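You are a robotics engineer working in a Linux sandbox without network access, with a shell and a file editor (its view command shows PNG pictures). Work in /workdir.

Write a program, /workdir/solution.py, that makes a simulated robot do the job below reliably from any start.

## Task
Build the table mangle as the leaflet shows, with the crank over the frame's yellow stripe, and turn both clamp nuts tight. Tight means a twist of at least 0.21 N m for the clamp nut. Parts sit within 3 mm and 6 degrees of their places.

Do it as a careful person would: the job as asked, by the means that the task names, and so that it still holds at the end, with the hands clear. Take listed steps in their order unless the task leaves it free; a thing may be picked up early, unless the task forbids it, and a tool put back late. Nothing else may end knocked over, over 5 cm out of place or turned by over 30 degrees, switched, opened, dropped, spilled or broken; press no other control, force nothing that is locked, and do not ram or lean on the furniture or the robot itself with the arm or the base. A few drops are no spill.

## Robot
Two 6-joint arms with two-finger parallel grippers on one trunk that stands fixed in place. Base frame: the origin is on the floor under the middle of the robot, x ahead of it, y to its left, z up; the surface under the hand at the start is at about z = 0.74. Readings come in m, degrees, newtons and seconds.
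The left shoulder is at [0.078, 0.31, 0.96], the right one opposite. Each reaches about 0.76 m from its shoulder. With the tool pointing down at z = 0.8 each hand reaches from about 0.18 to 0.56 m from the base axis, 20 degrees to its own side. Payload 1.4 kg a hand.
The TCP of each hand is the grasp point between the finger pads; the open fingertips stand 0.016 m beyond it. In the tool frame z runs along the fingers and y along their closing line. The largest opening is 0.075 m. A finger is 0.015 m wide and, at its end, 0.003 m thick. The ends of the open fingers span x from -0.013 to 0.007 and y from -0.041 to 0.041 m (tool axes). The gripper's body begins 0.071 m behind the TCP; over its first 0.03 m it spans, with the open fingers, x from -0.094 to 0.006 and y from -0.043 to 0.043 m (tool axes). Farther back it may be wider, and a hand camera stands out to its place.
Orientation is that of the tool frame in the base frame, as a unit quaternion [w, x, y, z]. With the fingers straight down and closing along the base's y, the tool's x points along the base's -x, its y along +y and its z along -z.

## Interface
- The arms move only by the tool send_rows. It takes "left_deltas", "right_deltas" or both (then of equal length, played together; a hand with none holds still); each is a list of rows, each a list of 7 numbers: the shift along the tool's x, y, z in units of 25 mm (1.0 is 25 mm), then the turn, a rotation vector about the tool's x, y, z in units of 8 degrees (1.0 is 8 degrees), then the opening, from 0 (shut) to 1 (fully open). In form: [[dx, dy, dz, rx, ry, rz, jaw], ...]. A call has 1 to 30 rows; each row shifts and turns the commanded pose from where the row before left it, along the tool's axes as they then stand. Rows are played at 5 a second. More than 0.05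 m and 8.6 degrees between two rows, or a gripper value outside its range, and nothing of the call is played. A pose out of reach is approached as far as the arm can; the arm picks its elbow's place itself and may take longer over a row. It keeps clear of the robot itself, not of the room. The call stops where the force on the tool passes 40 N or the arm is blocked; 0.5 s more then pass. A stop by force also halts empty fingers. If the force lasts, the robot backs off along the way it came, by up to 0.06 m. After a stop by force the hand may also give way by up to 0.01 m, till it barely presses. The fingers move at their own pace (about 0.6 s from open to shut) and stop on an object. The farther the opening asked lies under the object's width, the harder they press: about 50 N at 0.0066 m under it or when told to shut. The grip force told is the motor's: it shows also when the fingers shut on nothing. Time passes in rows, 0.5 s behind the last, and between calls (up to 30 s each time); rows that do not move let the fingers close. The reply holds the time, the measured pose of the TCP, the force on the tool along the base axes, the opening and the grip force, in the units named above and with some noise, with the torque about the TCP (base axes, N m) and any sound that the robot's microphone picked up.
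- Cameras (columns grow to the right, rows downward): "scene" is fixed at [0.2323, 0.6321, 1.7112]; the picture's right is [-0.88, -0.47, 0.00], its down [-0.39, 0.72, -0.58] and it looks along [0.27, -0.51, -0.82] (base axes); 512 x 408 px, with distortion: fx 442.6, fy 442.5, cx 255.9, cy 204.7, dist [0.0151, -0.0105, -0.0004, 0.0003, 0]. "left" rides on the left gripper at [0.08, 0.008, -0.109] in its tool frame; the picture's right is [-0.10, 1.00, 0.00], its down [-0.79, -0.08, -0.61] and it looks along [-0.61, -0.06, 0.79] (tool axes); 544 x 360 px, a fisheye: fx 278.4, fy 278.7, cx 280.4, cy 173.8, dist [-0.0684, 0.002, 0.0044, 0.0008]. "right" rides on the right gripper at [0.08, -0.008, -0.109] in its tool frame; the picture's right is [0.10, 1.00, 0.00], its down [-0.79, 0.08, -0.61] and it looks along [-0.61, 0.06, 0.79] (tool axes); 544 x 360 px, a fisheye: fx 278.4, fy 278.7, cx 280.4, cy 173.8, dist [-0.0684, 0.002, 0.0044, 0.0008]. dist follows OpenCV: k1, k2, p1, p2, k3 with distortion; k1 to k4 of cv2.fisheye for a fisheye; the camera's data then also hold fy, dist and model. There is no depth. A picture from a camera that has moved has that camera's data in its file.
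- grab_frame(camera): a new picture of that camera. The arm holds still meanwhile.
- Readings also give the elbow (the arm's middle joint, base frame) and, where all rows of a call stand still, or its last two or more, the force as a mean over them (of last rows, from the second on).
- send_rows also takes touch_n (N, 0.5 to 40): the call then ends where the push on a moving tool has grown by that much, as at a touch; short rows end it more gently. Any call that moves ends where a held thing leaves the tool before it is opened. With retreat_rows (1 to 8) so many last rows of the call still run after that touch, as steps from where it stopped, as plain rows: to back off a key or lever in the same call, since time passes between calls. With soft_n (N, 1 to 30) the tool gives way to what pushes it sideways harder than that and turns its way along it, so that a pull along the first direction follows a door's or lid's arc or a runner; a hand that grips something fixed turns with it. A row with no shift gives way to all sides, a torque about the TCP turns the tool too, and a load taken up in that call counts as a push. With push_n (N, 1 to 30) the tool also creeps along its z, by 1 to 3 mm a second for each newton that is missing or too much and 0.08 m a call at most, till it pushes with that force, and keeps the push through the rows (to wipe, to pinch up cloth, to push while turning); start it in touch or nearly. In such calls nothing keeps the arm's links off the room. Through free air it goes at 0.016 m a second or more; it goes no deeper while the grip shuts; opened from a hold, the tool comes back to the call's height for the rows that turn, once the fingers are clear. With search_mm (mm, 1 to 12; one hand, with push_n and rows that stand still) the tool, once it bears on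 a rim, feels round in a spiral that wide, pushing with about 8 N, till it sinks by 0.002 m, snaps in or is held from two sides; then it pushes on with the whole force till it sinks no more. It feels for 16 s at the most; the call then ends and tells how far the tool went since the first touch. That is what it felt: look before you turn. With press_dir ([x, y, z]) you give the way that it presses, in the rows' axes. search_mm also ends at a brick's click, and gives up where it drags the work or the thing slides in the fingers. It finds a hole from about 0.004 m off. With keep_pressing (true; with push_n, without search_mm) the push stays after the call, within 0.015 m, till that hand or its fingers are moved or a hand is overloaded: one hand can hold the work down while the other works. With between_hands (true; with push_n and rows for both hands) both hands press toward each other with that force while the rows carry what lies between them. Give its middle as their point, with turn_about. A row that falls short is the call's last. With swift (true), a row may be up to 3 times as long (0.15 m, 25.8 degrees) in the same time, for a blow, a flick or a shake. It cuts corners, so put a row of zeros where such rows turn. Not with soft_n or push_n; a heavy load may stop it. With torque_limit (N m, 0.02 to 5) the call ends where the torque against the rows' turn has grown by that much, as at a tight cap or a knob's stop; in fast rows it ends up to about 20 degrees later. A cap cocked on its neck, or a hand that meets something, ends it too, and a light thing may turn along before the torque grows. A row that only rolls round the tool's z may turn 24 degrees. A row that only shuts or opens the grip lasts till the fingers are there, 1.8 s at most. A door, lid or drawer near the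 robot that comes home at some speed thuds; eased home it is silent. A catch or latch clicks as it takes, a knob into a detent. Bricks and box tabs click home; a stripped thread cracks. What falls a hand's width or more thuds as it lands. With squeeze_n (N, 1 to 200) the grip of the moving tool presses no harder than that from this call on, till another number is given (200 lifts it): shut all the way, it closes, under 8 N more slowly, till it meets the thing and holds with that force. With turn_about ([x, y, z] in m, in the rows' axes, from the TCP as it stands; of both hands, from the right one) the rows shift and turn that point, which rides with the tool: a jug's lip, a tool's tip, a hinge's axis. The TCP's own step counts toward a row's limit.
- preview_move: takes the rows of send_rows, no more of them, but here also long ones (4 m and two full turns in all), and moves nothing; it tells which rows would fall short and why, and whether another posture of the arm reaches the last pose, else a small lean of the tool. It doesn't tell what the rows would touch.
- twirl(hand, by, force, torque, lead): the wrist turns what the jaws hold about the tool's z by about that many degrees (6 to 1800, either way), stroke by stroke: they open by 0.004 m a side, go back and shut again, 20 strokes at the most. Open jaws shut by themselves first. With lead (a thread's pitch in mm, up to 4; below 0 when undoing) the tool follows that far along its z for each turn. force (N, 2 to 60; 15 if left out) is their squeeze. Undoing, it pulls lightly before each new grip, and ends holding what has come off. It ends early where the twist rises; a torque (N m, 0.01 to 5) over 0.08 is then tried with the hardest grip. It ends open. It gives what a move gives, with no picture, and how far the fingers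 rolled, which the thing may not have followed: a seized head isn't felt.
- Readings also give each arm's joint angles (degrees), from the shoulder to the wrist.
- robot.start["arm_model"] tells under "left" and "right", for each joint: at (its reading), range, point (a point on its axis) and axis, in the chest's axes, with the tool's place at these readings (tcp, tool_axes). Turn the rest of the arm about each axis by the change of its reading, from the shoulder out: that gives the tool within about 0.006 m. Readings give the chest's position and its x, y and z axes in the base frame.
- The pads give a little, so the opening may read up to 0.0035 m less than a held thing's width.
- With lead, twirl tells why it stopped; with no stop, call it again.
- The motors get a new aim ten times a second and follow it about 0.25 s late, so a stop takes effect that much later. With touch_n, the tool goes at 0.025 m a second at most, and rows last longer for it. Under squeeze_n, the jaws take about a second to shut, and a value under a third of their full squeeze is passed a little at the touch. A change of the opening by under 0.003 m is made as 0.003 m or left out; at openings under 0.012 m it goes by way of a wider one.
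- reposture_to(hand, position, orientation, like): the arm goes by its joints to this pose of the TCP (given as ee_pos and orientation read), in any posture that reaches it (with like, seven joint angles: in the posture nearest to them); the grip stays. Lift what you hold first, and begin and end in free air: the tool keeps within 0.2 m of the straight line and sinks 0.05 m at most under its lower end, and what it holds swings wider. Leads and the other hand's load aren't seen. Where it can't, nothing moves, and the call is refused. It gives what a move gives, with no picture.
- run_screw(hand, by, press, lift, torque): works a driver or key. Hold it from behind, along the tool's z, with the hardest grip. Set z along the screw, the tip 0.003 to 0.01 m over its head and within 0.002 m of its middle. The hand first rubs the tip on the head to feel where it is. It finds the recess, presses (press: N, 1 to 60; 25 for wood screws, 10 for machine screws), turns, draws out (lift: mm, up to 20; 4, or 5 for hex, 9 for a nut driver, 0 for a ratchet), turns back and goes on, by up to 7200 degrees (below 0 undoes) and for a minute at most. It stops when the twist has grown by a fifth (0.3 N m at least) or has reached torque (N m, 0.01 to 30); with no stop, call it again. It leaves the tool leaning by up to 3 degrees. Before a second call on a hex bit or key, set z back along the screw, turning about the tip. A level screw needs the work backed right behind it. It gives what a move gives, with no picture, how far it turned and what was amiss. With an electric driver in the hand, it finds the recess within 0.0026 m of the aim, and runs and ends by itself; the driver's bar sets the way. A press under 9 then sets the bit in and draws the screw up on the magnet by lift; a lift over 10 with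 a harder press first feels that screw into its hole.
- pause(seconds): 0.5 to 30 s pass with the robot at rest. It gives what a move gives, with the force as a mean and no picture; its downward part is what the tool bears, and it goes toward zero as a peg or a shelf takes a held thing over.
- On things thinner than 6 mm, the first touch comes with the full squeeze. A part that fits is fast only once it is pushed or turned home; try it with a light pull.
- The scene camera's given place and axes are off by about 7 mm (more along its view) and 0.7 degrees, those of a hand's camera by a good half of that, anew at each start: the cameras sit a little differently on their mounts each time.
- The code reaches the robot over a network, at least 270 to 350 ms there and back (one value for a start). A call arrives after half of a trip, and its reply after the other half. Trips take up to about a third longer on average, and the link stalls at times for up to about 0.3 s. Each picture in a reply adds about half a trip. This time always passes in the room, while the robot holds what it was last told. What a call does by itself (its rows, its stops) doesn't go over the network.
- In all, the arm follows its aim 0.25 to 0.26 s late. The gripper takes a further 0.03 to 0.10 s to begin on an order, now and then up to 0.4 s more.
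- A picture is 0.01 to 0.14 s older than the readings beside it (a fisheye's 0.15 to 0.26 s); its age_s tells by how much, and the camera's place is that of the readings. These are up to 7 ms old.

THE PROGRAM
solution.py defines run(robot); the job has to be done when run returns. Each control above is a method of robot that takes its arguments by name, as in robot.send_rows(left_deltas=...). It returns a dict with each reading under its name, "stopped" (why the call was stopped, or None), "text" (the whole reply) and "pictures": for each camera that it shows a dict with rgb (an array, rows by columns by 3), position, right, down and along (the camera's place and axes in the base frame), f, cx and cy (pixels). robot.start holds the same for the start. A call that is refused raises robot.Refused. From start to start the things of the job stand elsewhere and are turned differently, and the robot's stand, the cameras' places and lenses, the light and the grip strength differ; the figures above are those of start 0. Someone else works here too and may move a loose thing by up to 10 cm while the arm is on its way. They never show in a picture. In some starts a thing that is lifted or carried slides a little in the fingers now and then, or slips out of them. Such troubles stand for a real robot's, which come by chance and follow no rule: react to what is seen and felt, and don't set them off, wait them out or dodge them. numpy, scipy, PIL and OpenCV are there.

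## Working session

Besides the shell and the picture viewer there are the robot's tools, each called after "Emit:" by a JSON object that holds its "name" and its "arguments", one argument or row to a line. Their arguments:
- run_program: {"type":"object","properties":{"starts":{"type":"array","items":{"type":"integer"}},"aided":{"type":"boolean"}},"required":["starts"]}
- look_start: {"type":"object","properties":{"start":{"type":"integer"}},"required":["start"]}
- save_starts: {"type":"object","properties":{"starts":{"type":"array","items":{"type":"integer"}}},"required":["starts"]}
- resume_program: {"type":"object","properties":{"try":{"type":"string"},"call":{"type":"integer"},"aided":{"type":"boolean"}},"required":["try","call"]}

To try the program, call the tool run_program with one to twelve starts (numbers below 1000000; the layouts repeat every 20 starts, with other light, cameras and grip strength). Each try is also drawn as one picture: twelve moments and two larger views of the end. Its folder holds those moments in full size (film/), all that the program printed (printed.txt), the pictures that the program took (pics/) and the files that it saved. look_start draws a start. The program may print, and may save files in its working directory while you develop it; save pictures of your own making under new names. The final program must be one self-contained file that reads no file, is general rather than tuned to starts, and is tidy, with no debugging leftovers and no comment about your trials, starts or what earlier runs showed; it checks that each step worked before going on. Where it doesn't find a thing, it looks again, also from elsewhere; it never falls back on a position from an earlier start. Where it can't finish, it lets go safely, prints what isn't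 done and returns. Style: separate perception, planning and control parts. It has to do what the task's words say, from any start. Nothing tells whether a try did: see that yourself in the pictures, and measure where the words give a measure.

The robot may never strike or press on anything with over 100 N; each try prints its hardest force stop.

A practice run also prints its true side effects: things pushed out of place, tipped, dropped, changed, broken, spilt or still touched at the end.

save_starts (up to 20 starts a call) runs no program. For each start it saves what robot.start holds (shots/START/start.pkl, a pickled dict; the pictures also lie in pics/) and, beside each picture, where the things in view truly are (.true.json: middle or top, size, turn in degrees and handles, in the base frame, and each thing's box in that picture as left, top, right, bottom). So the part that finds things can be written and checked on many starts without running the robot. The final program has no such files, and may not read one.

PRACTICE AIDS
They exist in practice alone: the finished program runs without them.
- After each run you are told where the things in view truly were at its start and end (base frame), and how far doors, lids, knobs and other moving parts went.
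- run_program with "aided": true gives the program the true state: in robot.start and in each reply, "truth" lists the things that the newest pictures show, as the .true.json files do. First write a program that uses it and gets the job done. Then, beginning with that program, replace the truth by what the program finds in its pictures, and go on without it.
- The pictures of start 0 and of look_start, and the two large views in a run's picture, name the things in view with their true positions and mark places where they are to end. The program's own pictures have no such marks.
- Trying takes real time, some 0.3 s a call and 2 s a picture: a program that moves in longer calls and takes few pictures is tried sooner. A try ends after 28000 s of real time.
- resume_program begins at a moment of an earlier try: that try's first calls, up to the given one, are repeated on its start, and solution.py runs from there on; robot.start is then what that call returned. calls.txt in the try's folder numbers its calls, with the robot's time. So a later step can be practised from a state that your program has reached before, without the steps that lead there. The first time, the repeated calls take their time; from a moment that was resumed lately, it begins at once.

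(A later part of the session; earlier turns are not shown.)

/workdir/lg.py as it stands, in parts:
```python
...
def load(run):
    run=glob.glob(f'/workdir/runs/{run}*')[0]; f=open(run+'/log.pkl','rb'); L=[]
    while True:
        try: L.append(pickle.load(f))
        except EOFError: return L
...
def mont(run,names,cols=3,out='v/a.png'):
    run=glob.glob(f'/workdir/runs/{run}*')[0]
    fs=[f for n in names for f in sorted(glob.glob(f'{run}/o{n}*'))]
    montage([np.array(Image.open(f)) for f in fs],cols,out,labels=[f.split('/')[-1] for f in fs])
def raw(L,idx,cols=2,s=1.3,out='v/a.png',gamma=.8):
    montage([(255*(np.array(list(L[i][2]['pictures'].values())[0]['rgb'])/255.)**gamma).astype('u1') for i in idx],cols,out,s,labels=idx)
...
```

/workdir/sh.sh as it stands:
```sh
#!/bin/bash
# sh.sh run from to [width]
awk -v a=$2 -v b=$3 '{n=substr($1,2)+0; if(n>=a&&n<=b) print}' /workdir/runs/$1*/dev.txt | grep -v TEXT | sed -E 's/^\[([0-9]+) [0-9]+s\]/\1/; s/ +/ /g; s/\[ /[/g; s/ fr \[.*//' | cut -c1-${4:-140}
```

```bash
cd /workdir; cat src/i_control.py src/z_dev.py
```

```text
# ======================================================================================
# Control: soft joints with friction, driven through rows
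# ======================================================================================

STIFFNESS = np.array([75, 75, 75, 9.5, 9.5, 9.5])
DEAD_BAND = np.array([0.35, 0.55, 0.55, 0.4, 0.4, 0.4])
DITHER = DEAD_BAND * [1, 1, -1, 1, -1, 1]
FULL_OPENING = 0.075


class Setback(Exception):
    """Something didn't go as planned; the step is tried again from what is known now."""


class Arm(Rig):
    """An arm with the joint angles that it was last ordered to, and what it holds."""

    def __init__(self, belief, side, reading):
        super().__init__(belief, side, reading)
        self.order, self.jaw, self.held = self.joints.q.copy(), self.opening, None

    def order_for(self, q, force=(0, 0, 0), bearing=1.0):
        """The order under which the arm stands at q, bears its load and exerts the force."""
        H = forward(self.side, q)
        torque = joint_twists(self.side, q, H[:3, 3])[:3].T @ force
        if self.held:
            middle = (H @ self.held.T)[:3, 3]
            torque += joint_twists(self.side, q, middle)[2] * self.held.kind.weight * bearing
        return q + np.degrees(torque / STIFFNESS)

    def holds(self):
        return abs(self.opening - self.held.kind.width) < 6 * MM

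    def aim(self, H):
        q = self.joints_for(H)
        if joint_room(q) < 0.5:
            raise Setback("a pose is out of reach")
        return q

    def line(self, H, step, start=None):
        """Joint angles along the straight line to a pose."""
        start = self.hand.pose() if start is None else start
        distance, angle = gap(start, H)
        shares = np.linspace(0, 1, int((distance + 4 * MM * angle) / step) + 2)[1:]
        return [self.aim(blend(start, H, share)) for share in shares]

    def rows(self, orders):
        poses = [forward(self.side, q) for q in (self.order, *orders)]
        steps = [inv(a) @ b for a, b in zip(poses, poses[1:])]
        return [[*map(float, np.r_[T[:3, 3] / 0.025, np.degrees(rotvec(T[:3, :3])) / 8,
                                   np.clip(self.jaw / FULL_OPENING, 0, 1)])] for T in steps]

    def in_steps(self, orders):
        """The orders, with more between those that lie too far apart for one row."""
        fine = []
        for a, b in zip([self.order, *orders], orders):
            distance, angle = gap(forward(self.side, a), forward(self.side, b))
            fine += list(np.linspace(a, b, int(max(distance / 0.044, angle / 7.8)) + 2)[1:])
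        return fine


def paced(side, path):
    """Joint angles, one for each row, that start and end a path gently."""
    fine = np.vstack([np.linspace(a, b, 12, endpoint=False) for a, b in zip(path, path[1:])] + [path[-1]])
    poses = [forward(side, q) for q in fine]
    rows = np.cumsum([0] + [max(*np.divide(gap(a, b), (0.03, 5.5)), 1e-6) for a, b in zip(poses, poses[1:])])
    time = np.linspace(0, 1, int(rows[-1]) + 3)[1:]
    along = rows[-1] * (time - 0.35 * np.sin(2 * np.pi * time) / (2 * np.pi))
    return list(np.array([np.interp(along, rows, angles) for angles in fine.T]).T)


def dithered(orders, size=1.5):
    """A fine tremble keeps the joints from sticking."""
    return [q + DITHER * a * (-1) ** n for n, (q, a) in enumerate(zip(orders, np.ones(len(orders)) * size))]


def fading(q, rows=14, size=2.6):
    return dithered([q] * rows, np.linspace(size, 0.8, rows)) + [q]


class Drive:
    """Sends orders to the arms and keeps their readings."""

    def __init__(self, robot, arms):
        self.robot, self.arms, self.reply = robot, arms, robot.start

    def play(self, orders, **options):
        """Plays lists of orders of equal length, one for each moving arm. Returns why it stopped."""
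        if len(orders) == 1:
            orders = {arm: arm.in_steps(qs) for arm, qs in orders.items()}
        for first in range(0, len(next(iter(orders.values()))), 30):
            batch = {arm: qs[first:first + 30] for arm, qs in orders.items()}
            self.reply = self.robot.send_rows(**{arm.side + "_deltas": arm.rows(qs) for arm, qs in batch.items()},
                                              **options)
            for arm in self.arms:
                arm.read(self.reply)
            stopped = self.reply["stopped"] or ("out of reach" in self.reply["text"] and "out of reach")
            for arm, qs in batch.items():
                arm.order = arm.joints.q.copy() if stopped else qs[-1]
            if stopped:
                return stopped
        return None

    def bear(self, arm, orders):
        """Plays orders that nothing should stop."""
        stopped = self.play({arm: orders})
        if stopped:
            raise Setback(f"the {arm.side} arm was stopped: {stopped}")

    def move(self, arm, qs, settle=False):
        """Moves through free air. Where the arm comes to rest also shows what its order truly is."""
        orders = [arm.order_for(q) for q in qs]
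        self.bear(arm, orders + (fading(orders[-1]) if settle else []))
        lead = arm.order - arm.order_for(arm.joints.q)
        arm.order = arm.order - (0.75 * lead if settle else lead - np.clip(lead, -1.5 * DEAD_BAND, 1.5 * DEAD_BAND))

    def follow(self, arm, path, settle=False):
        """Goes along a path, and steadies the arm before a narrow end of it."""
        qs = dithered(path.out, 1.0) + paced(arm.side, path.across)
        if path.spare < 0.012:
            self.move(arm, qs, settle=True)
            qs = []
        self.move(arm, qs + dithered(path.into, 1.0), settle)

    def align(self, arm, H, points, tolerance, tries=4):
        """Brings the tool to H, till these points of it lie within the tolerance of their places.

        Returns whether it had to move."""
        for moves in range(tries):
            miss = (apply(arm.hand.pose(), points) - apply(H, points)) * [1, 1, 0.4]
            if np.linalg.norm(miss, axis=1).max() < tolerance * (1 + 0.15 * moves):
                return moves > 0
            self.move(arm, arm.line(H, 0.008), settle=True)
        return True

    def twist(self, arm):
        """The torque with which the hand turns clockwise, seen from above."""
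        return self.reply[arm.side + "_wrist_torque"][2]

    def set_jaws(self, openings, **options):
        for arm, opening in openings.items():
            arm.jaw = opening
        self.play({arm: [arm.order] * 3 for arm in openings}, **options)

    def relax(self, *arms):
        """Takes the strain off arms that grip something which stands by itself."""
        self.play({arm: list(np.linspace(arm.order, arm.order_for(arm.joints.q, bearing=0), 6)[1:]) for arm in arms})



# ====== DEV HOOKS ======
import pickle, time, traceback, os, sys
np.set_printoptions(precision=1, suppress=True, linewidth=200)
KINDS = {k.name: k for k in (*STEPS, FRAME, ROLLER_REST, RACK)}; KINDS['mangle frame'] = FRAME; KINDS['mangle top bar'] = BAR
G = globals()

def from_truth(t):
    k = KINDS.get(t['name']); c = np.array(t['centre'], float); R = rz(t['yaw'])
    if k is None: return None, None
    if k in (RACK, ROLLER_REST): return k, pose(R @ rz(90), [*c[:2], .74])
    if k is CRANK_ROLLER: R = R @ rx(-t['tilt']); return k, pose(R, c - R @ [.0325, 0, -.0196])
    if k is PRESSURE_ROLLER: return k, pose(R, c)
    if k is BLOCK: R = R @ rz(90)
    return k, pose(R, c - [0, 0, (k.shape.high[2]) / 2])

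def fake_ground(F):
    X, Y = np.mgrid[:Ground.CELLS[0], :Ground.CELLS[1]] * Ground.CELL + Ground.CORNER[:, None, None]; x, y = F[:2, 3]
    tall = (X > x + .17) & (abs(Y - y) < .23)
    return Ground((X > x - .27) & (abs(Y - y) < .62) & (X < x + .3) & ~tall, tall)

class Tap:
    def __init__(s, robot):
        s.robot, s.start, s.Refused, s.n = robot, robot.start, robot.Refused, 0
        s.out = open('log.pkl', 'wb') if CFG.get('log', 1) else None
        s.truth = robot.start.get('truth'); s.time = robot.start.get('time', 0); s.dump(('start', {}, robot.start))
    def dump(s, x):
        if s.out: pickle.dump(x, s.out); s.out.flush()
    def __getattr__(s, name):
        def call(**kw):
            rep = getattr(s.robot, name)(**kw); s.n += 1
            s.dump((name, kw, rep if name == 'grab_frame' else {k: v for k, v in rep.items() if k != 'pictures'}))
            s.time = rep.get('time', s.time)
            if rep.get('truth'): s.truth = rep['truth']
            if rep.get('stopped'): say('STOPPED' if 'torque_limit' not in kw else 'stopped', rep['stopped'])
            if name != 'grab_frame':
                extra = [l for l in rep['text'].split('\n') if not l.startswith(('left_', 'right_', 'time', 'chest', 'truth')) and 'joints allow' not in l and l.strip()]
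                if extra: say('TEXT', ' | '.join(extra)[:300])
            return rep
        return call

TAP = None
DEVLOG = open('dev.txt', 'w')
def say(*a):
    print(f'[{TAP.n} {TAP.time:.0f}s]', *a, flush=True, file=DEVLOG)
    if a[0] in ('SETBACK', 'STOPPED', 'end, cpu', 'NOTE'): print(f'[{TAP.n} {TAP.time:.0f}s]', *[str(x)[:90] for x in a], flush=True)

class Saver(pickle.Pickler):
    def persistent_id(s, o):
        if isinstance(o, Tap): return 'TAP'
        if isinstance(o, Kind): return 'K' + o.name
        if isinstance(o, type) and G.get(o.__name__) is o and o.__module__ == Job.__module__: return 'C' + o.__name__
class Loader(pickle.Unpickler):
    def persistent_load(s, k): return TAP if k == 'TAP' else KINDS[k[1:]] if k[0] == 'K' else G[k[1:]]

def checkpoint(job, why):
    job.drive.reply = {k: v for k, v in job.drive.reply.items() if k != 'pictures'}
    if CFG.get('log', 1):
        with open(f'ck{TAP.n}.pkl', 'wb') as f: Saver(f).dump(job)
    say('=====', why)

def hook(cls, name):
    def deco(fn):
        orig = getattr(cls, name)
        setattr(cls, name, lambda *a, **k: fn(orig, *a, **k))
    return deco

def nm(x): return x.kind.name if isinstance(x, Thing) else x.side if isinstance(x, Rig) else x.name if isinstance(x, Kind) else ''
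def mm(x): return np.asarray(x) * ([1e3] * 3 + [57.3] * 3)[:len(x)]

def overlay(pic, shape, T, others, path):
    p = pic.project(apply(T, shape.corners)); lo = np.clip(p.min(0) - 25, 0, pic.size - 40).astype(int); hi = np.clip(p.max(0) + 25, lo + 40, pic.size).astype(int)
    s = float(np.clip(640 / (hi - lo).max(), 1, 5))
    im = (255 * (pic.rgb[lo[1]:hi[1], lo[0]:hi[0]] / 255) ** .8).astype('u1'); im = cv2.resize(im, None, fx=s, fy=s, interpolation=cv2.INTER_CUBIC)
    o = Outline(pic, shape, T, others, every=3)
    for q, c in zip(o.pixels - lo, o.crease): cv2.circle(im, tuple(np.round(((q + .5) * s - .5) * 16).astype(int).tolist()), 13, (0, 255, 255) if c else (255, 0, 255), -1, cv2.LINE_AA, 4)
    cv2.imwrite(path, im[..., ::-1], [cv2.IMWRITE_JPEG_QUALITY, 92])

LASTFIT = []
@hook(Fit, '__init__')
def _(orig, self, *a, **k):
    orig(self, *a, **k); LASTFIT.append(self)

QUIET = [False]
@hook(Sight, 'spot')
def _(orig, self, picture, thing, *a, **k):
    LASTFIT.clear(); ok = orig(self, picture, thing, *a, **k)
    if QUIET[0] or (thing is self.frame and (LASTFIT[0].count < 50 or ok and len(LASTFIT) == 1 and LASTFIT[0].surprise < 3 and not CFG.get('verbose'))): return ok
    txt = ' / '.join(f'sc {f.score:.2f} n {f.count:.0f} su {f.surprise:.1f}' + (f' mo {mm(f.motion)}' if f.surprise > 3 or f is not LASTFIT[0] and f.score > LASTFIT[0].score + .05 else '') for f in LASTFIT)
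    err = ''
    if TAP.truth and thing.kind is not CRANK_ROLLER:
        c = apply(thing.pose(), thing.kind.shape.middle); d = [c - t['centre'] for t in TAP.truth if KINDS.get(t['name']) is thing.kind]
        e = [apply(self.frame.pose(), [0, 0, .096]) - t['centre'] for t in TAP.truth if KINDS.get(t['name']) is FRAME]
        if thing is self.frame: d = e
        if d: err = f'err {mm(min(d, key=np.linalg.norm))}' + (f' fr {mm(e[0])}' if e else '')
    say('  spot', picture.rig.side[0], thing.kind.name, ok, txt, err)
    if CFG.get('log', 1): overlay(picture, thing.kind.shape, thing.seen_from(picture.rig.camera)[0], self.others(picture, thing), f'o{TAP.n:03d}_{thing.kind.name.split()[-1]}.jpg')
    return ok

def traced(name, ck=False):
    @hook(Job, name)
    def _(orig, self, *a, **k):
        what = ' '.join([name, *filter(None, map(nm, a))])
        checkpoint(self, what) if ck else say(what)
        return orig(self, *a, **k)
for name in ('place_frame', 'fit_part', 'pull', 'carry', 'tighten'):
    if hasattr(Job, name): traced(name, True)
for name in ('survey', 'put_aside', 'take', 'set_down', 'insert', 'let_go', 'haul', 'turn_to'): traced(name)

@hook(Job, 'offset_from_seat')
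def _(orig, self, part):
    r = orig(self, part); T = inv(self.frame.pose()) @ part.pose()
    say('  offset', mm(r), 'ends', *mm(apply(T, ends_of(part.kind)) - apply(seated(part.kind, T, part.seat), ends_of(part.kind)))[:2] if 0 else (apply(T, ends_of(part.kind)) - apply(seated(part.kind, T, part.seat), ends_of(part.kind))) * 1e3)
    return r

@hook(Job, 'rub')
def _(orig, self, arm, top, *a):
    orig(self, arm, top, *a); p = apply(arm.held.T, ends_of(arm.held.kind))
    say('  home' if a else '  rub', *(apply(arm.hand.pose(), p) - apply(top, p)) * 1e3)

@hook(Job, 'slide_down')
def _(orig, self, arm, H):
    r = orig(self, arm, H); p = apply(arm.held.T, ends_of(arm.held.kind))
    if not r: say('  slide_down', r, *(apply(arm.hand.pose(), p) - apply(H, p)) * 1e3)
    return r

@hook(Drive, 'twist')
def _(orig, self, arm):
    r = orig(self, arm); say('  twist', r, 'yaw %.1f' % heading(arm.hand.pose() @ pose(DOWN)), 'gap %.1f' % (arm.opening * 1e3)); return r

@hook(Job, 'see_nut')
def _(orig, self, arm, nut):
    orig(self, arm, nut); say('  nut', nut.T[:3, 3] * 1e3, [(t['centre'][2], t['yaw']) for t in TAP.truth or [] if t['name'] == 'clamp nut'])

@hook(Drive, 'set_jaws')
def _(orig, self, openings, **k):
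    orig(self, openings, **k)
    if abs(next(iter(openings.values())) - NUT.width - PLAY_TO_TAKE) > 1e-6: say('  jaws', *[f'{a.side} {a.opening * 1e3:.1f} F {self.reply[a.side + "_grip_force"]}' for a in openings])

@hook(Drive, 'align')
def _(orig, self, arm, H, points, *a, **k):
    n = TAP.n; r = orig(self, arm, H, points, *a, **k)
    if TAP.n > n: say('  align', TAP.n - n, 'calls, miss', *(apply(arm.hand.pose(), points) - apply(H, points)) * 1e3)
    return r

@hook(Setback, '__init__')
def _(orig, self, *a): orig(self, *a); say('SETBACK', *a)

def truth_stock(self, pictures):
    seen = {}
    for t in TRUTHS:
        seen[t['name'], tuple(np.round(t['centre'], 2))] = t
    L = []
    for t in seen.values():
        k, T = from_truth(t)
        if k and not any(k is k2 and gap(T, T2)[0] < .015 for k2, T2 in L): L.append((k, T))
    TRUTHS.clear(); QUIET[0] = True
    if self.things:
        for th in self.things:
            if th.lost:
                c = [T for k, T in L if k is th.kind and all(gap(T, o.pose())[0] > .012 for o in self.parts_of(k) if not o.lost)]
                if c: T = min(c, key=lambda T: gap(T, th.pose())[0]); say('NOTE', 'refound', th.kind.name, mm(T[:3, 3] - th.pose()[:3, 3]), [(t['tilt'], t['centre'][2]) for t in seen.values() if KINDS.get(t['name']) is th.kind]); th.put(None, T, lying(th.kind, T, 3, 3)); th.lost = False
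        QUIET[0] = False; return
    for k, T in L:
        th = self.add(k, T, lying(k, T, 1 if k is FRAME else 3, .5 if k is FRAME else 3))
        if k is FRAME: self.frame = th; self.ground = fake_ground(T)
    now = {r: forward(r.side, r.joints.q) for r in self.rigs}
    QUIET[0] = True
    for p in pictures:
        self.place(p)
        for th in self.things:
            if th is not self.frame: self.spot(p, th)
    QUIET[0] = False
    for r in self.rigs: r.follow(now[r]); say('offsets', r.joints.offsets)
    for th, (k, T) in zip(self.things, L): say('  ', k.name, th.pose()[:3, 3] * 1e3, mm(unscrew(inv(T) @ th.pose())))

Sight.parts_of = lambda s, k: [t for t in s.things if t.kind is k]
TRUTHS = []
@hook(Sight, 'look')
def _(orig, self, *a, **k):
    p = orig(self, *a, **k)
    if k.get('fingers'): TRUTHS.extend(TAP.truth or [])
    return p

def run(robot):
    global TAP
    TAP = Tap(robot); TRUTHS.extend(TAP.truth or [])
    if CFG.get('truth'): Sight.take_stock = truth_stock
    try:
        if CFG.get('ck'):
            job = Loader(open(CFG['ck'], 'rb')).load(); TAP.n = int(CFG['ck'].split('ck')[-1][:-4]); job.drive.reply = robot.start
        else:
            job = Job(TAP)
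        exec(CFG['do'], G, dict(job=job, robot=TAP))
        say('NOTE', 'fitted', sum(t.parent is job.frame for t in job.sight.things), 'tight', sum(t.tight for t in job.sight.things))
    except Exception:
        print("\n".join(f"{f.name}:{f.lineno} {f.line[:90]}" for f in traceback.extract_tb(sys.exc_info()[2])[2:] if f.name not in ("_", "<lambda>"))[-700:], repr(sys.exc_info()[1])[:300])
    say('end, cpu', round(time.process_time()))
```

```bash
cd /workdir; cat lg.py rp.py; ls runs/ | tail -15; ./sh.sh 032_start2 24 140 150 | grep -v "^[0-9]* *[a-z]* [a-z]* \[" | head -90
```

```text
from lib import *
def load(run):
    run=glob.glob(f'/workdir/runs/{run}*')[0]; f=open(run+'/log.pkl','rb'); L=[]
    while True:
        try: L.append(pickle.load(f))
        except EOFError: return L
def brief(L,a,b,sides=('left','right')):
    for i in range(a,min(b,len(L))):
        name,kw,r=L[i]
        if name=='grab_frame': print(i,'pic',kw['camera']); continue
        o={k:v for k,v in kw.items() if 'deltas' not in k}
        print(i,name[:4],[len(kw.get(s+'_deltas',[])) for s in SIDES],o or '',f"{r['time']:.0f}s",*[f"{s[0]} {(np.array(r[s+'_ee_pos'])*1e3).round(1)} F{np.array(r[s+'_ft_force']).round(0)} M{np.array(r[s+'_wrist_torque'])} g{r[s+'_finger_gap']*1e3:.1f}" for s in sides if s+'_deltas' in kw],r['stopped'] or '')
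def mont(run,names,cols=3,out='v/a.png'):
    run=glob.glob(f'/workdir/runs/{run}*')[0]
    fs=[f for n in names for f in sorted(glob.glob(f'{run}/o{n}*'))]
    montage([np.array(Image.open(f)) for f in fs],cols,out,labels=[f.split('/')[-1] for f in fs])
def raw(L,idx,cols=2,s=1.3,out='v/a.png',gamma=.8):
    montage([(255*(np.array(list(L[i][2]['pictures'].values())[0]['rgb'])/255.)**gamma).astype('u1') for i in idx],cols,out,s,labels=idx)
def orders(L,side,a,b,T0):
    """nominal commanded pose after each call a..b-1 from T0"""
    out={}
    T=T0.copy()
    for i in range(a,b):
        for r in L[i][1].get(side+'_deltas',[]): T=T@pose(rot(np.radians(np.array(r[3:6])*8)),np.array(r[:3])*.025)
        out[i]=T.copy()
    return out
from lg import *
import os
CFG=dict(log=0); _cwd=os.getcwd(); os.chdir('/tmp'); exec(open('/workdir/src/z_dev.py').read()); os.chdir(_cwd)
class End(Exception): pass
class Fake:
    Refused=End
    def __init__(s,L,i): s.L,s.i,s.start=L,i,L[i][2]
    def __getattr__(s,name):
        def call(**kw):
            s.i+=1
            if s.i>=len(s.L) or s.L[s.i][0]!=name or s.i>s.stop: raise End
            return s.L[s.i][2]
        return call
def ckpt(run,n):
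    return Loader(open(glob.glob(f'/workdir/runs/{run}*/ck{n}.pkl')[0],'rb')).load()
def replay(run,n,do,stop=10**9,first=0,L=None):
    """first: call number at which the run's log begins"""
    global TAP
    L=L or load(run); fake=Fake(L,n-first); fake.stop=stop-first
    TAP=Tap(fake); TAP.n=n; job=ckpt(run,n)
    try: do(job)
    except End: pass
    return job
027_start5
028_start5
029_start5
030_start5
031_start5
032_start0
032_start1
032_start10
032_start2
032_start3
032_start4
032_start6
032_start7
032_start8
032_start9
27 ===== place_frame
27 ===== carry bearing block
27 take left bearing block
30 spot l frame True sc 0.60 n 167 su 3.1 mo [4.7 2.6 3.1 0.3 -0.1 -0.4] err [0.4 2.6 -0.2]
30 spot l bearing block False sc 0.12 n 103 su 1.7 / sc 0.25 n 101 su 1.3 mo [0.8 -7.6 -0.2 0. 0. -1.3] err [4.7 -3.6 0. ]
30 SETBACK a bearing block isn't where it was
30 survey
33 spot l frame True sc 0.51 n 155 su 0.3 / sc 0.49 n 155 su 0.5 err [0.4 2.6 -0.1]
38 spot r frame True sc 0.48 n 300 su 2.2 / sc 0.50 n 302 su 1.7 err [0.4 2.6 -0.1]
40 spot r frame True sc 0.51 n 637 su 2.9 / sc 0.51 n 636 su 1.2 err [0.3 2.5 -0.1]
42 spot r frame True sc 0.51 n 581 su 2.4 / sc 0.51 n 584 su 1.6 err [0.3 2.5 -0.1]
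44 spot r frame True sc 0.45 n 423 su 2.1 / sc 0.48 n 425 su 1.6 err [0.4 2.5 -0.1]
46 spot r frame True sc 0.50 n 188 su 2.7 / sc 0.52 n 190 su 1.2 err [0.4 2.5 -0.1]
47 NOTE refound bearing block [-4.7 3.6 -0. ] [(0, 0.753), (0, 0.753)]
47 ===== place_frame
47 ===== carry bearing block
47 take left bearing block
50 spot l bearing block True sc 0.27 n 101 su 0.6 / sc 0.27 n 101 su 0.4 err [-1.4 0.8 -0. ]
52 jaws left 24.6 F 26.5
53 set_down left
56 spot l bearing block True sc 0.74 n 95 su 1.1 err [0.2 4. 0.8]
57 let_go left
59 jaws left 30.5 F 0.0
61 spot l bearing block True sc 0.79 n 121 su 0.3 err [0.6 2.9 -0.5]
61 ===== carry rubber spring
61 take left rubber spring
64 spot l rubber spring True sc 0.54 n 74 su 2.6 / sc 0.54 n 75 su 0.4 err [-0. 0.2 -0. ]
66 align 1 calls, miss [-0.3 -0.6 0.7]
67 jaws left 17.8 F 7.8
68 set_down left
70 spot l frame True sc 0.52 n 430 su 1.8 / sc 0.50 n 433 su 1.4 err [0.3 2.3 -0.1]
70 spot l rubber spring True sc 0.39 n 60 su 1.2 / sc 0.50 n 64 su 0.9 mo [-0.5 1.8 0.6 5.3 -1.1 -0. ] err [-0.4 1.2 0.3]
71 let_go left
73 jaws left 22.7 F 0.0
75 spot l frame True sc 0.54 n 450 su 2.0 / sc 0.55 n 454 su 1.1 err [0.3 2.3 -0.1]
75 spot l rubber spring True sc 0.61 n 76 su 0.4 err [0. 0.5 0.5]
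75 ===== carry rubber spring
75 take right rubber spring
78 spot r rubber spring True sc 0.58 n 74 su 1.2 err [0.3 0.5 0.1]
81 align 2 calls, miss [-1.3 0.2 -1.2]
82 jaws right 17.3 F 9.6
83 set_down right
85 spot r rubber spring True sc 0.43 n 60 su 1.2 / sc 0.47 n 60 su 0.7 err [-0.9 1.9 0.5]
86 let_go right
88 jaws right 23.5 F 0.1
90 spot r rubber spring True sc 0.57 n 77 su 0.6 err [0.3 1.5 0.6]
90 ===== carry bearing block
90 take left bearing block
94 spot l frame True sc 0.48 n 388 su 1.4 / sc 0.48 n 386 su 1.0 err [0.1 2.2 -0.1]
94 spot l bearing block True sc 0.44 n 100 su 1.7 / sc 0.46 n 102 su 0.3 err [0.3 0.3 0.4]
96 align 1 calls, miss [-1. 0.1 0.3]
97 jaws left 24.6 F 25.7
98 set_down left
100 spot l bearing block True sc 0.44 n 97 su 0.6 / sc 0.44 n 95 su 0.3 err [-0.1 1.7 -0.1]
101 let_go left
103 jaws left 30.5 F 0.0
105 spot l bearing block True sc 0.62 n 96 su 0.7 err [0.7 1.4 -0.4]
105 ===== carry clamp nut
105 take right clamp nut
109 spot r frame True sc 0.57 n 622 su 3.6 mo [0.7 2.7 1.6 0.4 0.2 -0.5] / sc 0.57 n 625 su 2.1 err [-0. 2.2 -0.1]
109 spot r clamp nut True sc 0.36 n 111 su 2.8 / sc 0.46 n 109 su 0.5 mo [1.2 -1.2 -0.2 0.1 0. -0. ] err [0.3 2.5 0. ]
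112 align 2 calls, miss [-1.4 -0.4 -1.6]
113 jaws right 28.9 F 30.9
114 set_down right
116 spot r clamp nut True sc 0.40 n 99 su 2.6 / sc 0.50 n 94 su 0.8 mo [0.7 -1.7 -0.4 4.8 0.3 -0. ] err [1.7 -0.1 -2.1]
117 let_go right
119 jaws right 32.9 F 0.1
121 spot r clamp nut True sc 0.41 n 110 su 0.6 / sc 0.41 n 110 su 0.6 err [1.9 0.3 0.5]
121 ===== pull
125 spot l frame True sc 0.52 n 934 su 2.9 / sc 0.51 n 942 su 2.2 err [-0. 2.1 -0.1]
129 spot r frame True sc 0.46 n 901 su 3.3 mo [1. 0.7 2. 0.5 0.1 -0.3] / sc 0.47 n 900 su 2.8 err [-0.1 2.1 -0.1]
131 jaws left 13.8 F 53.4 right 13.8 F 53.2
131 haul
135 jaws left 41.8 F 0.0 right 41.8 F 0.0
138 spot l frame True sc 0.50 n 995 su 2.4 / sc 0.50 n 997 su 1.8 err [-1.4 1.6 -0.1]
139 spot r frame True sc 0.46 n 1076 su 1.1 / sc 0.46 n 1077 su 1.0 err [-1.1 2. -0.1]
139 ===== fit_part drip pan
139 take left drip pan
```

```bash
cd /workdir; ./sh.sh 032_start2 139 200 150 | grep -v "frame True" | head -60; python -c "
from lg import *
mont('032_start2',['030_block','050_block','14[0-9]_pan','15[0-3]_pan'],4)"
```

```text
139 ===== fit_part drip pan
139 take left drip pan
143 spot l drip pan True sc 0.52 n 215 su 2.6 / sc 0.58 n 214 su 1.7 mo [1.1 1.7 2.9 0.3 0.1 0. ] err [0.3 2.7 2.4]
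145 align 1 calls, miss [-0.5 0.3 -1.8]
146 jaws left 53.2 F 16.0
147 insert left
152 spot l drip pan True sc 0.46 n 90 su 2.3 / sc 0.24 n 164 su 1.4 err [-0.4 -0.2 -0.1]
154 align 2 calls, miss [-3.3 1.8 -3.2] [-4.5 1.8 -1.5]
155 spot l drip pan True sc 0.37 n 83 su 0.1 / sc 0.37 n 78 su 1.7 err [0.8 1. -0.4]
157 align 2 calls, miss [-3.9 1.2 -3.2] [-4.8 1.2 -2. ]
158 spot l drip pan True sc 0.35 n 80 su 0.5 / sc 0.40 n 77 su 1.6 mo [-0.4 -0.7 -2.2 -1.6 9. -5.5] err [0.9 1.6 -0.7]
160 align 2 calls, miss [-3.9 0.8 -2.1] [-4.4 0.8 -1.2]
162 rub [-4.8 1.8 -3. ] [-5.3 1.8 -0.7]
164 rub [-7.6 2.5 -2.8] [-10. 2.6 0.6]
166 spot l drip pan True sc 0.31 n 77 su 1.6 / sc 0.25 n 132 su 1.6 err [1.3 1.2 -0.9]
168 align 2 calls, miss [-1. 0.1 4.3] [-2.7 0.1 5.6]
169 spot l drip pan True sc 0.31 n 85 su 0.7 / sc 0.21 n 154 su 1.5 err [1.6 1.3 0. ]
171 align 2 calls, miss [-2.7 -0.6 -0.4] [-2.6 -0.6 -0.5]
172 spot l drip pan True sc 0.28 n 83 su 2.9 / sc 0.22 n 150 su 1.5 err [1.1 0.7 0.1]
174 align 2 calls, miss [-4.8 0.3 -1.6] [-4.6 0.3 -2.4]
176 rub [-3.5 1.5 -3.1] [-4.6 1.5 -1.2]
178 rub [-6.4 2. -3. ] [-8.8 2. -0.5]
179 turn_to right drip pan
181 spot l drip pan True sc 0.26 n 75 su 1.8 / sc 0.39 n 76 su 0.3 mo [0. -0.5 0.4 -1.5 -0.5 0.5] err [1.4 1. 0. ]
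182 spot r drip pan False sc 0.33 n 289 su 4.9 mo [-0. -1. -1.4 -5.8 1.3 -0.7] / sc 0.33 n 288 su 1.0 err [1. 1.3 -0. ]
184 align 2 calls, miss [-0.2 3.2 -3.2] [-0.9 3.2 -1.6]
185 spot l drip pan True sc 0.40 n 78 su 0.5 / sc 0.43 n 73 su 1.6 err [0.9 1.2 -0.9]
186 spot r drip pan True sc 0.44 n 288 su 5.9 mo [0.6 -0.5 -0.5 -4.9 1.3 -0.8] / sc 0.43 n 292 su 1.2 err [0.9 1. -1.7]
187 align 1 calls, miss [-0.8 -1.7 2.2] [-0.2 -1.8 2.6]
188 spot l drip pan True sc 0.43 n 57 su 3.2 mo [-0.7 0.6 -0.2 0.1 -2. -4.5] / sc 0.24 n 89 su 1.9 err [2. 2. -1.6]
189 spot r drip pan True sc 0.32 n 281 su 1.7 / sc 0.31 n 266 su 3.0 mo [-0.3 -5.8 6.9 -13.9 1.3 2.9] err [1.8 2. -2.2]
191 align 2 calls, miss [11.6 -1.7 4.9] [12.9 -1.7 2.8]
193 rub [3.5 -0.4 -3.4] [6.1 -0.5 -3.6]
195 home [6.1 -1. 1.7] [9.3 -1.1 0.7]
196 spot l drip pan True sc 0.20 n 64 su 0.4 / sc 0.71 n 58 su 0.6 mo [-0.1 -2.1 0.5 1.4 1.1 -1.8] err [-1.4 1.1 -1.7]
197 spot r drip pan True sc 0.27 n 268 su 0.5 / sc 0.40 n 240 su 2.5 mo [-2.5 -1.4 7.9 -17.4 -0.8 0.6] err [1.1 3.5 6.1]
197 offset [10.9 9.8] ends [-1.6 4.8 9.3] [-1.5 10.7 9.8]
198 turn_to right drip pan
200 spot l drip pan False sc 0.19 n 144 su 2.7 / sc 0.06 n 184 su 3.6 mo [-0.1 1.6 0.5 13.7 8.7 -19.5] err [2.9 4.7 5.4]
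```

View /workdir/v/a.png

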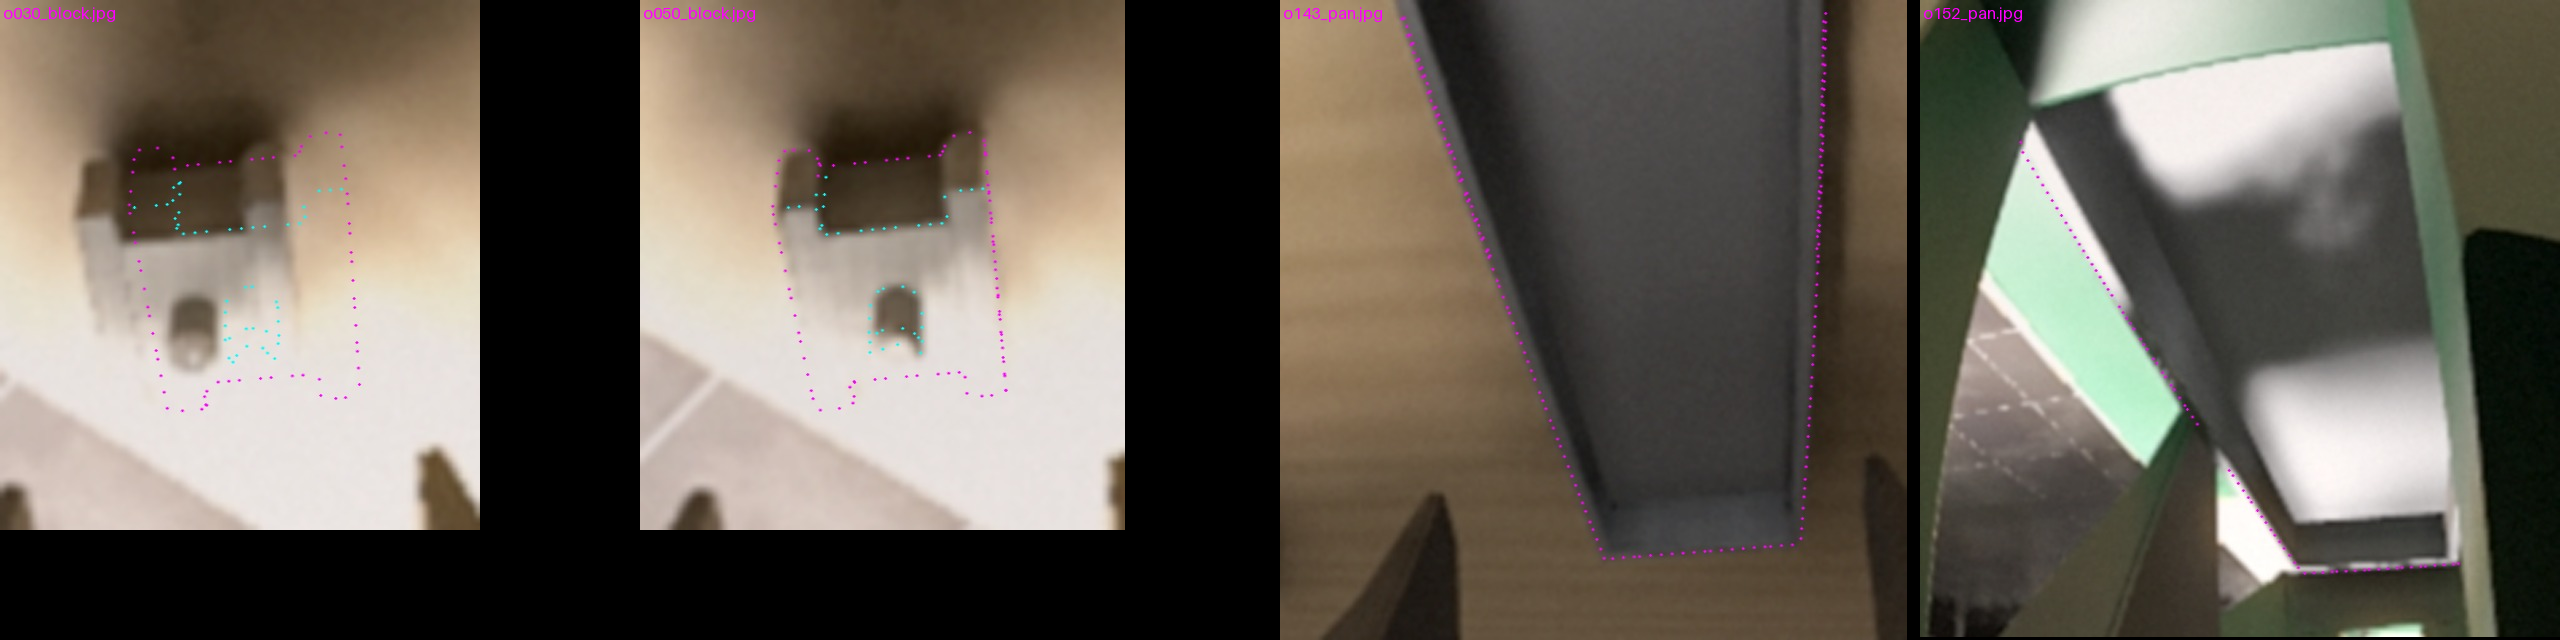

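```bash
cd /workdir; cat lib.py | head -30; for s in 0 3 4 6 7 8 9 10; do echo == $s; grep -n -A40 "fit_part drip pan" runs/032_start$s/dev.txt | grep -v "TEXT\|spot . frame" | awk '/fit_part crank/{exit} {print}' | sed -E 's/^[0-9]+.\[([0-9]+) [0-9]+s\]/\1/; s/ +/ /g; s/\[ /[/g; s/ fr \[.*//' | grep -v "spot" | cut -c1-100 | head -14; done
```

```text
import pickle,time,sys,glob
for f in sorted(glob.glob('/workdir/src/[a-w]*_*.py'))+['/workdir/src/x_params.py']: exec(compile(open(f).read(),f,'exec'))
from picl import *
np.set_printoptions(precision=2,suppress=True,linewidth=170)
def draw(pic,items,s=3,box=None,gamma=.8,others=(),r=12):
    im=(255*(pic.rgb/255)**gamma).astype(np.uint8)
    im=cv2.resize(im,None,fx=s,fy=s,interpolation=cv2.INTER_CUBIC)
    for k,(shape,T) in enumerate(items):
        o=Outline(pic,shape,T,[x for j,x in enumerate(items) if j!=k]+list(others),every=2)
        for p,c in zip(o.pixels,o.crease): cv2.circle(im,tuple(np.round(((p+.5)*s-.5)*16).astype(int).tolist()),r,(0,255,255) if c else (255,0,255),-1,cv2.LINE_AA,4)
    if box is not None:
        box=np.maximum(np.array(box,int),0); im=im[box[1]*s:box[3]*s,box[0]*s:box[2]*s]
    return im
def around(pic,shape,T,m=10):
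    p=pic.project(apply(T,shape.corners)); return np.r_[p.min(0)-m,p.max(0)+m]
def tcp(rd,side):
    q=rd[side+'_orientation']; return pose(Rotation.from_quat([*q[1:],q[0]]).as_matrix(),rd[side+'_ee_pos'])
import inspect
from scipy.spatial import cKDTree
def sample_index(shape):
    rows=[]; base=0
    for s in shape.solids:
        for a,b,_,_ in s.edges:
            L=np.linalg.norm(b-a)
            if L>0.5*MM:
                n=int(np.ceil(L/(1.5*MM))); ia=base+np.argmin(np.linalg.norm(s.points-a,axis=1)); ib=base+np.argmin(np.linalg.norm(s.points-b,axis=1))
                rows+=[(ia,ib,(k+.5)/n) for k in range(n)]
        base+=len(s.points)
    return np.array(rows)
def refine(fn,views,free,iters=4,par=None,reach=3,slack=0.8,crease=None,pw=.3):
== 0
104 ===== fit_part drip pan
104 take left drip pan
110 align 1 calls, miss [-0.7 0.4 -1.7]
111 jaws left 53.2 F 20.5
112 insert left
118 align 1 calls, miss [-0.9 -0.2 -2.4] [-0.8 -0.2 -2.1]
121 rub [-0.9 0.6 -4.7] [-1.1 0.6 -4.7]
123 home [-0.2 0.3 0.2] [-0.3 0.3 0.4]
124 offset [1.5 0.7] ends [-1.4 -0.3 0.7] [-1.4 -0.2 0.6]
124 let_go left frame
126 jaws left 57.3 F 0.1
== 3
133 ===== fit_part drip pan
133 take left drip pan
139 jaws left 52.8 F 19.9
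140 insert left
147 align 2 calls, miss [-0.4 -0.3 -1.7] [-0.8 -0.3 -1.1]
150 rub [-1.4 0.3 -4.3] [-1.7 0.3 -4.5]
152 home [-1.3 -0.3 -0.1] [-1.4 -0.3 0.4]
153 offset [1.3 1. ] ends [1.2 -0.4 1. ] [1.2 -0.2 0.1]
153 let_go left frame
155 jaws left 56.8 F 0.0
== 4
69 ===== fit_part drip pan
69 take left drip pan
75 align 1 calls, miss [-0.5 -0.8 0.2]
76 jaws left 53.0 F 16.1
77 insert left
83 align 1 calls, miss [0.1 -0.7 0.7] [0.4 -0.7 1.1]
86 rub [-0.1 -0. -0.7] [0.2 -0. -1.4]
88 rub [-0.4 0.1 -0.1] [-0.1 0. -0.7]
92 align 2 calls, miss [-1.1 1.9 -2.1] [-1.9 1.9 -0.8]
95 rub [0. -2.9 0.4] [0.6 -2.9 -1.8]
96 STOPPED stopped in row 22 (left hand): the arm was blocked (forearm on something outside); the co
96 SETBACK the left arm was stopped: stopped in row 22 (left hand): the arm was blocked (forearm on 
96 put_aside left
96 set_down left
== 6
113 ===== fit_part drip pan
113 take left drip pan
120 align 2 calls, miss [0. -0.5 -0.5]
121 jaws left 53.8 F 17.3
122 insert left
128 align 1 calls, miss [-0.1 -0.5 0.3] [-0.5 -0.5 -0.2]
131 rub [0.4 -1. -3.1] [-0.1 -1. -3.1]
133 rub [1.1 -1.3 -0.4] [-0.2 -1.3 -1.9]
137 align 2 calls, miss [1. -0.1 0.9] [0.7 -0.1 0.7]
140 align 2 calls, miss [-0.5 -4. 1.3] [0.4 -4. -0.7]
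143 align 2 calls, miss [0.2 -5.6 6. ] [1.3 -5.7 2.2]
145 rub [-1.2 -4.4 -0.1] [1.1 -4.5 -3.9]
147 rub [-0.9 -7.1 2. ] [1.3 -7.2 -2.2]
148 turn_to right drip pan
== 7
115 ===== fit_part drip pan
115 take left drip pan
121 align 1 calls, miss [-0.3 -1. 0.1]
122 jaws left 53.2 F 16.8
123 insert left
130 align 2 calls, miss [-21.6 -3.3 36.3] [-24.4 -3.3 32.7]
132 STOPPED stopped in row 6 (left hand): the force on the tool passed its limit at 41 N (the readin
132 SETBACK the left arm was stopped: stopped in row 6 (left hand): the force on the tool passed its
132 put_aside left
132 set_down left
136 let_go left
138 jaws left 57.3 F 0.0
140 ===== fit_part drip pan
140 take left drip pan
== 8
75 ===== fit_part drip pan
75 take left drip pan
81 align 1 calls, miss [0.7 -0.7 -1.9]
82 jaws left 53.2 F 16.8
83 insert left
89 align 1 calls, miss [0.3 0.4 0.7] [0.9 0.4 0.8]
92 rub [-1.4 1.4 -4.2] [-2.2 1.4 -5.5]
94 home [-0.8 1. 0.5] [-1.1 1. -0.2]
95 offset [0.3 1. ] ends [0. -0.2 0.5] [0. -0.3 1. ]
95 let_go left frame
97 jaws left 57.0 F 0.0
== 9
69 ===== fit_part drip pan
69 take left drip pan
75 align 1 calls, miss [-0.8 -0.6 -1.3]
76 jaws left 53.2 F 16.3
77 insert left
84 align 2 calls, miss [-30.2 -4.5 28. ] [-29.8 -4.5 29.2]
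86 STOPPED stopped in row 8 (left hand): the force on the tool passed its limit at 43 N (the reading
86 SETBACK the left arm was stopped: stopped in row 8 (left hand): the force on the tool passed its 
86 put_aside left
86 set_down left
90 let_go left
92 jaws left 57.2 F 0.0
94 ===== fit_part drip pan
94 take left drip pan
== 10
98 ===== fit_part drip pan
98 take left drip pan
104 align 1 calls, miss [-0.5 -0.4 -1.2]
105 jaws left 53.5 F 20.2
106 insert left
112 align 1 calls, miss [1. 0.2 0.4] [1.1 0.2 0.3]
115 rub [-0.7 0.3 -5.9] [0.2 0.3 -5.6]
117 home [-0.2 -0.2 -0.9] [1.3 -0.2 -0.6]
118 offset [1.8 -0.3] ends [-0.9 0.6 -0.5] [-0.9 1.6 -0.3]
118 let_go left frame
120 jaws left 57.4 F 0.1
```

```bash
cd /workdir; python -c "
from lg import *
L=load('032_start2'); raw(L,[182,186,189,197],2,1.6)"
```

```text
(no output)
```

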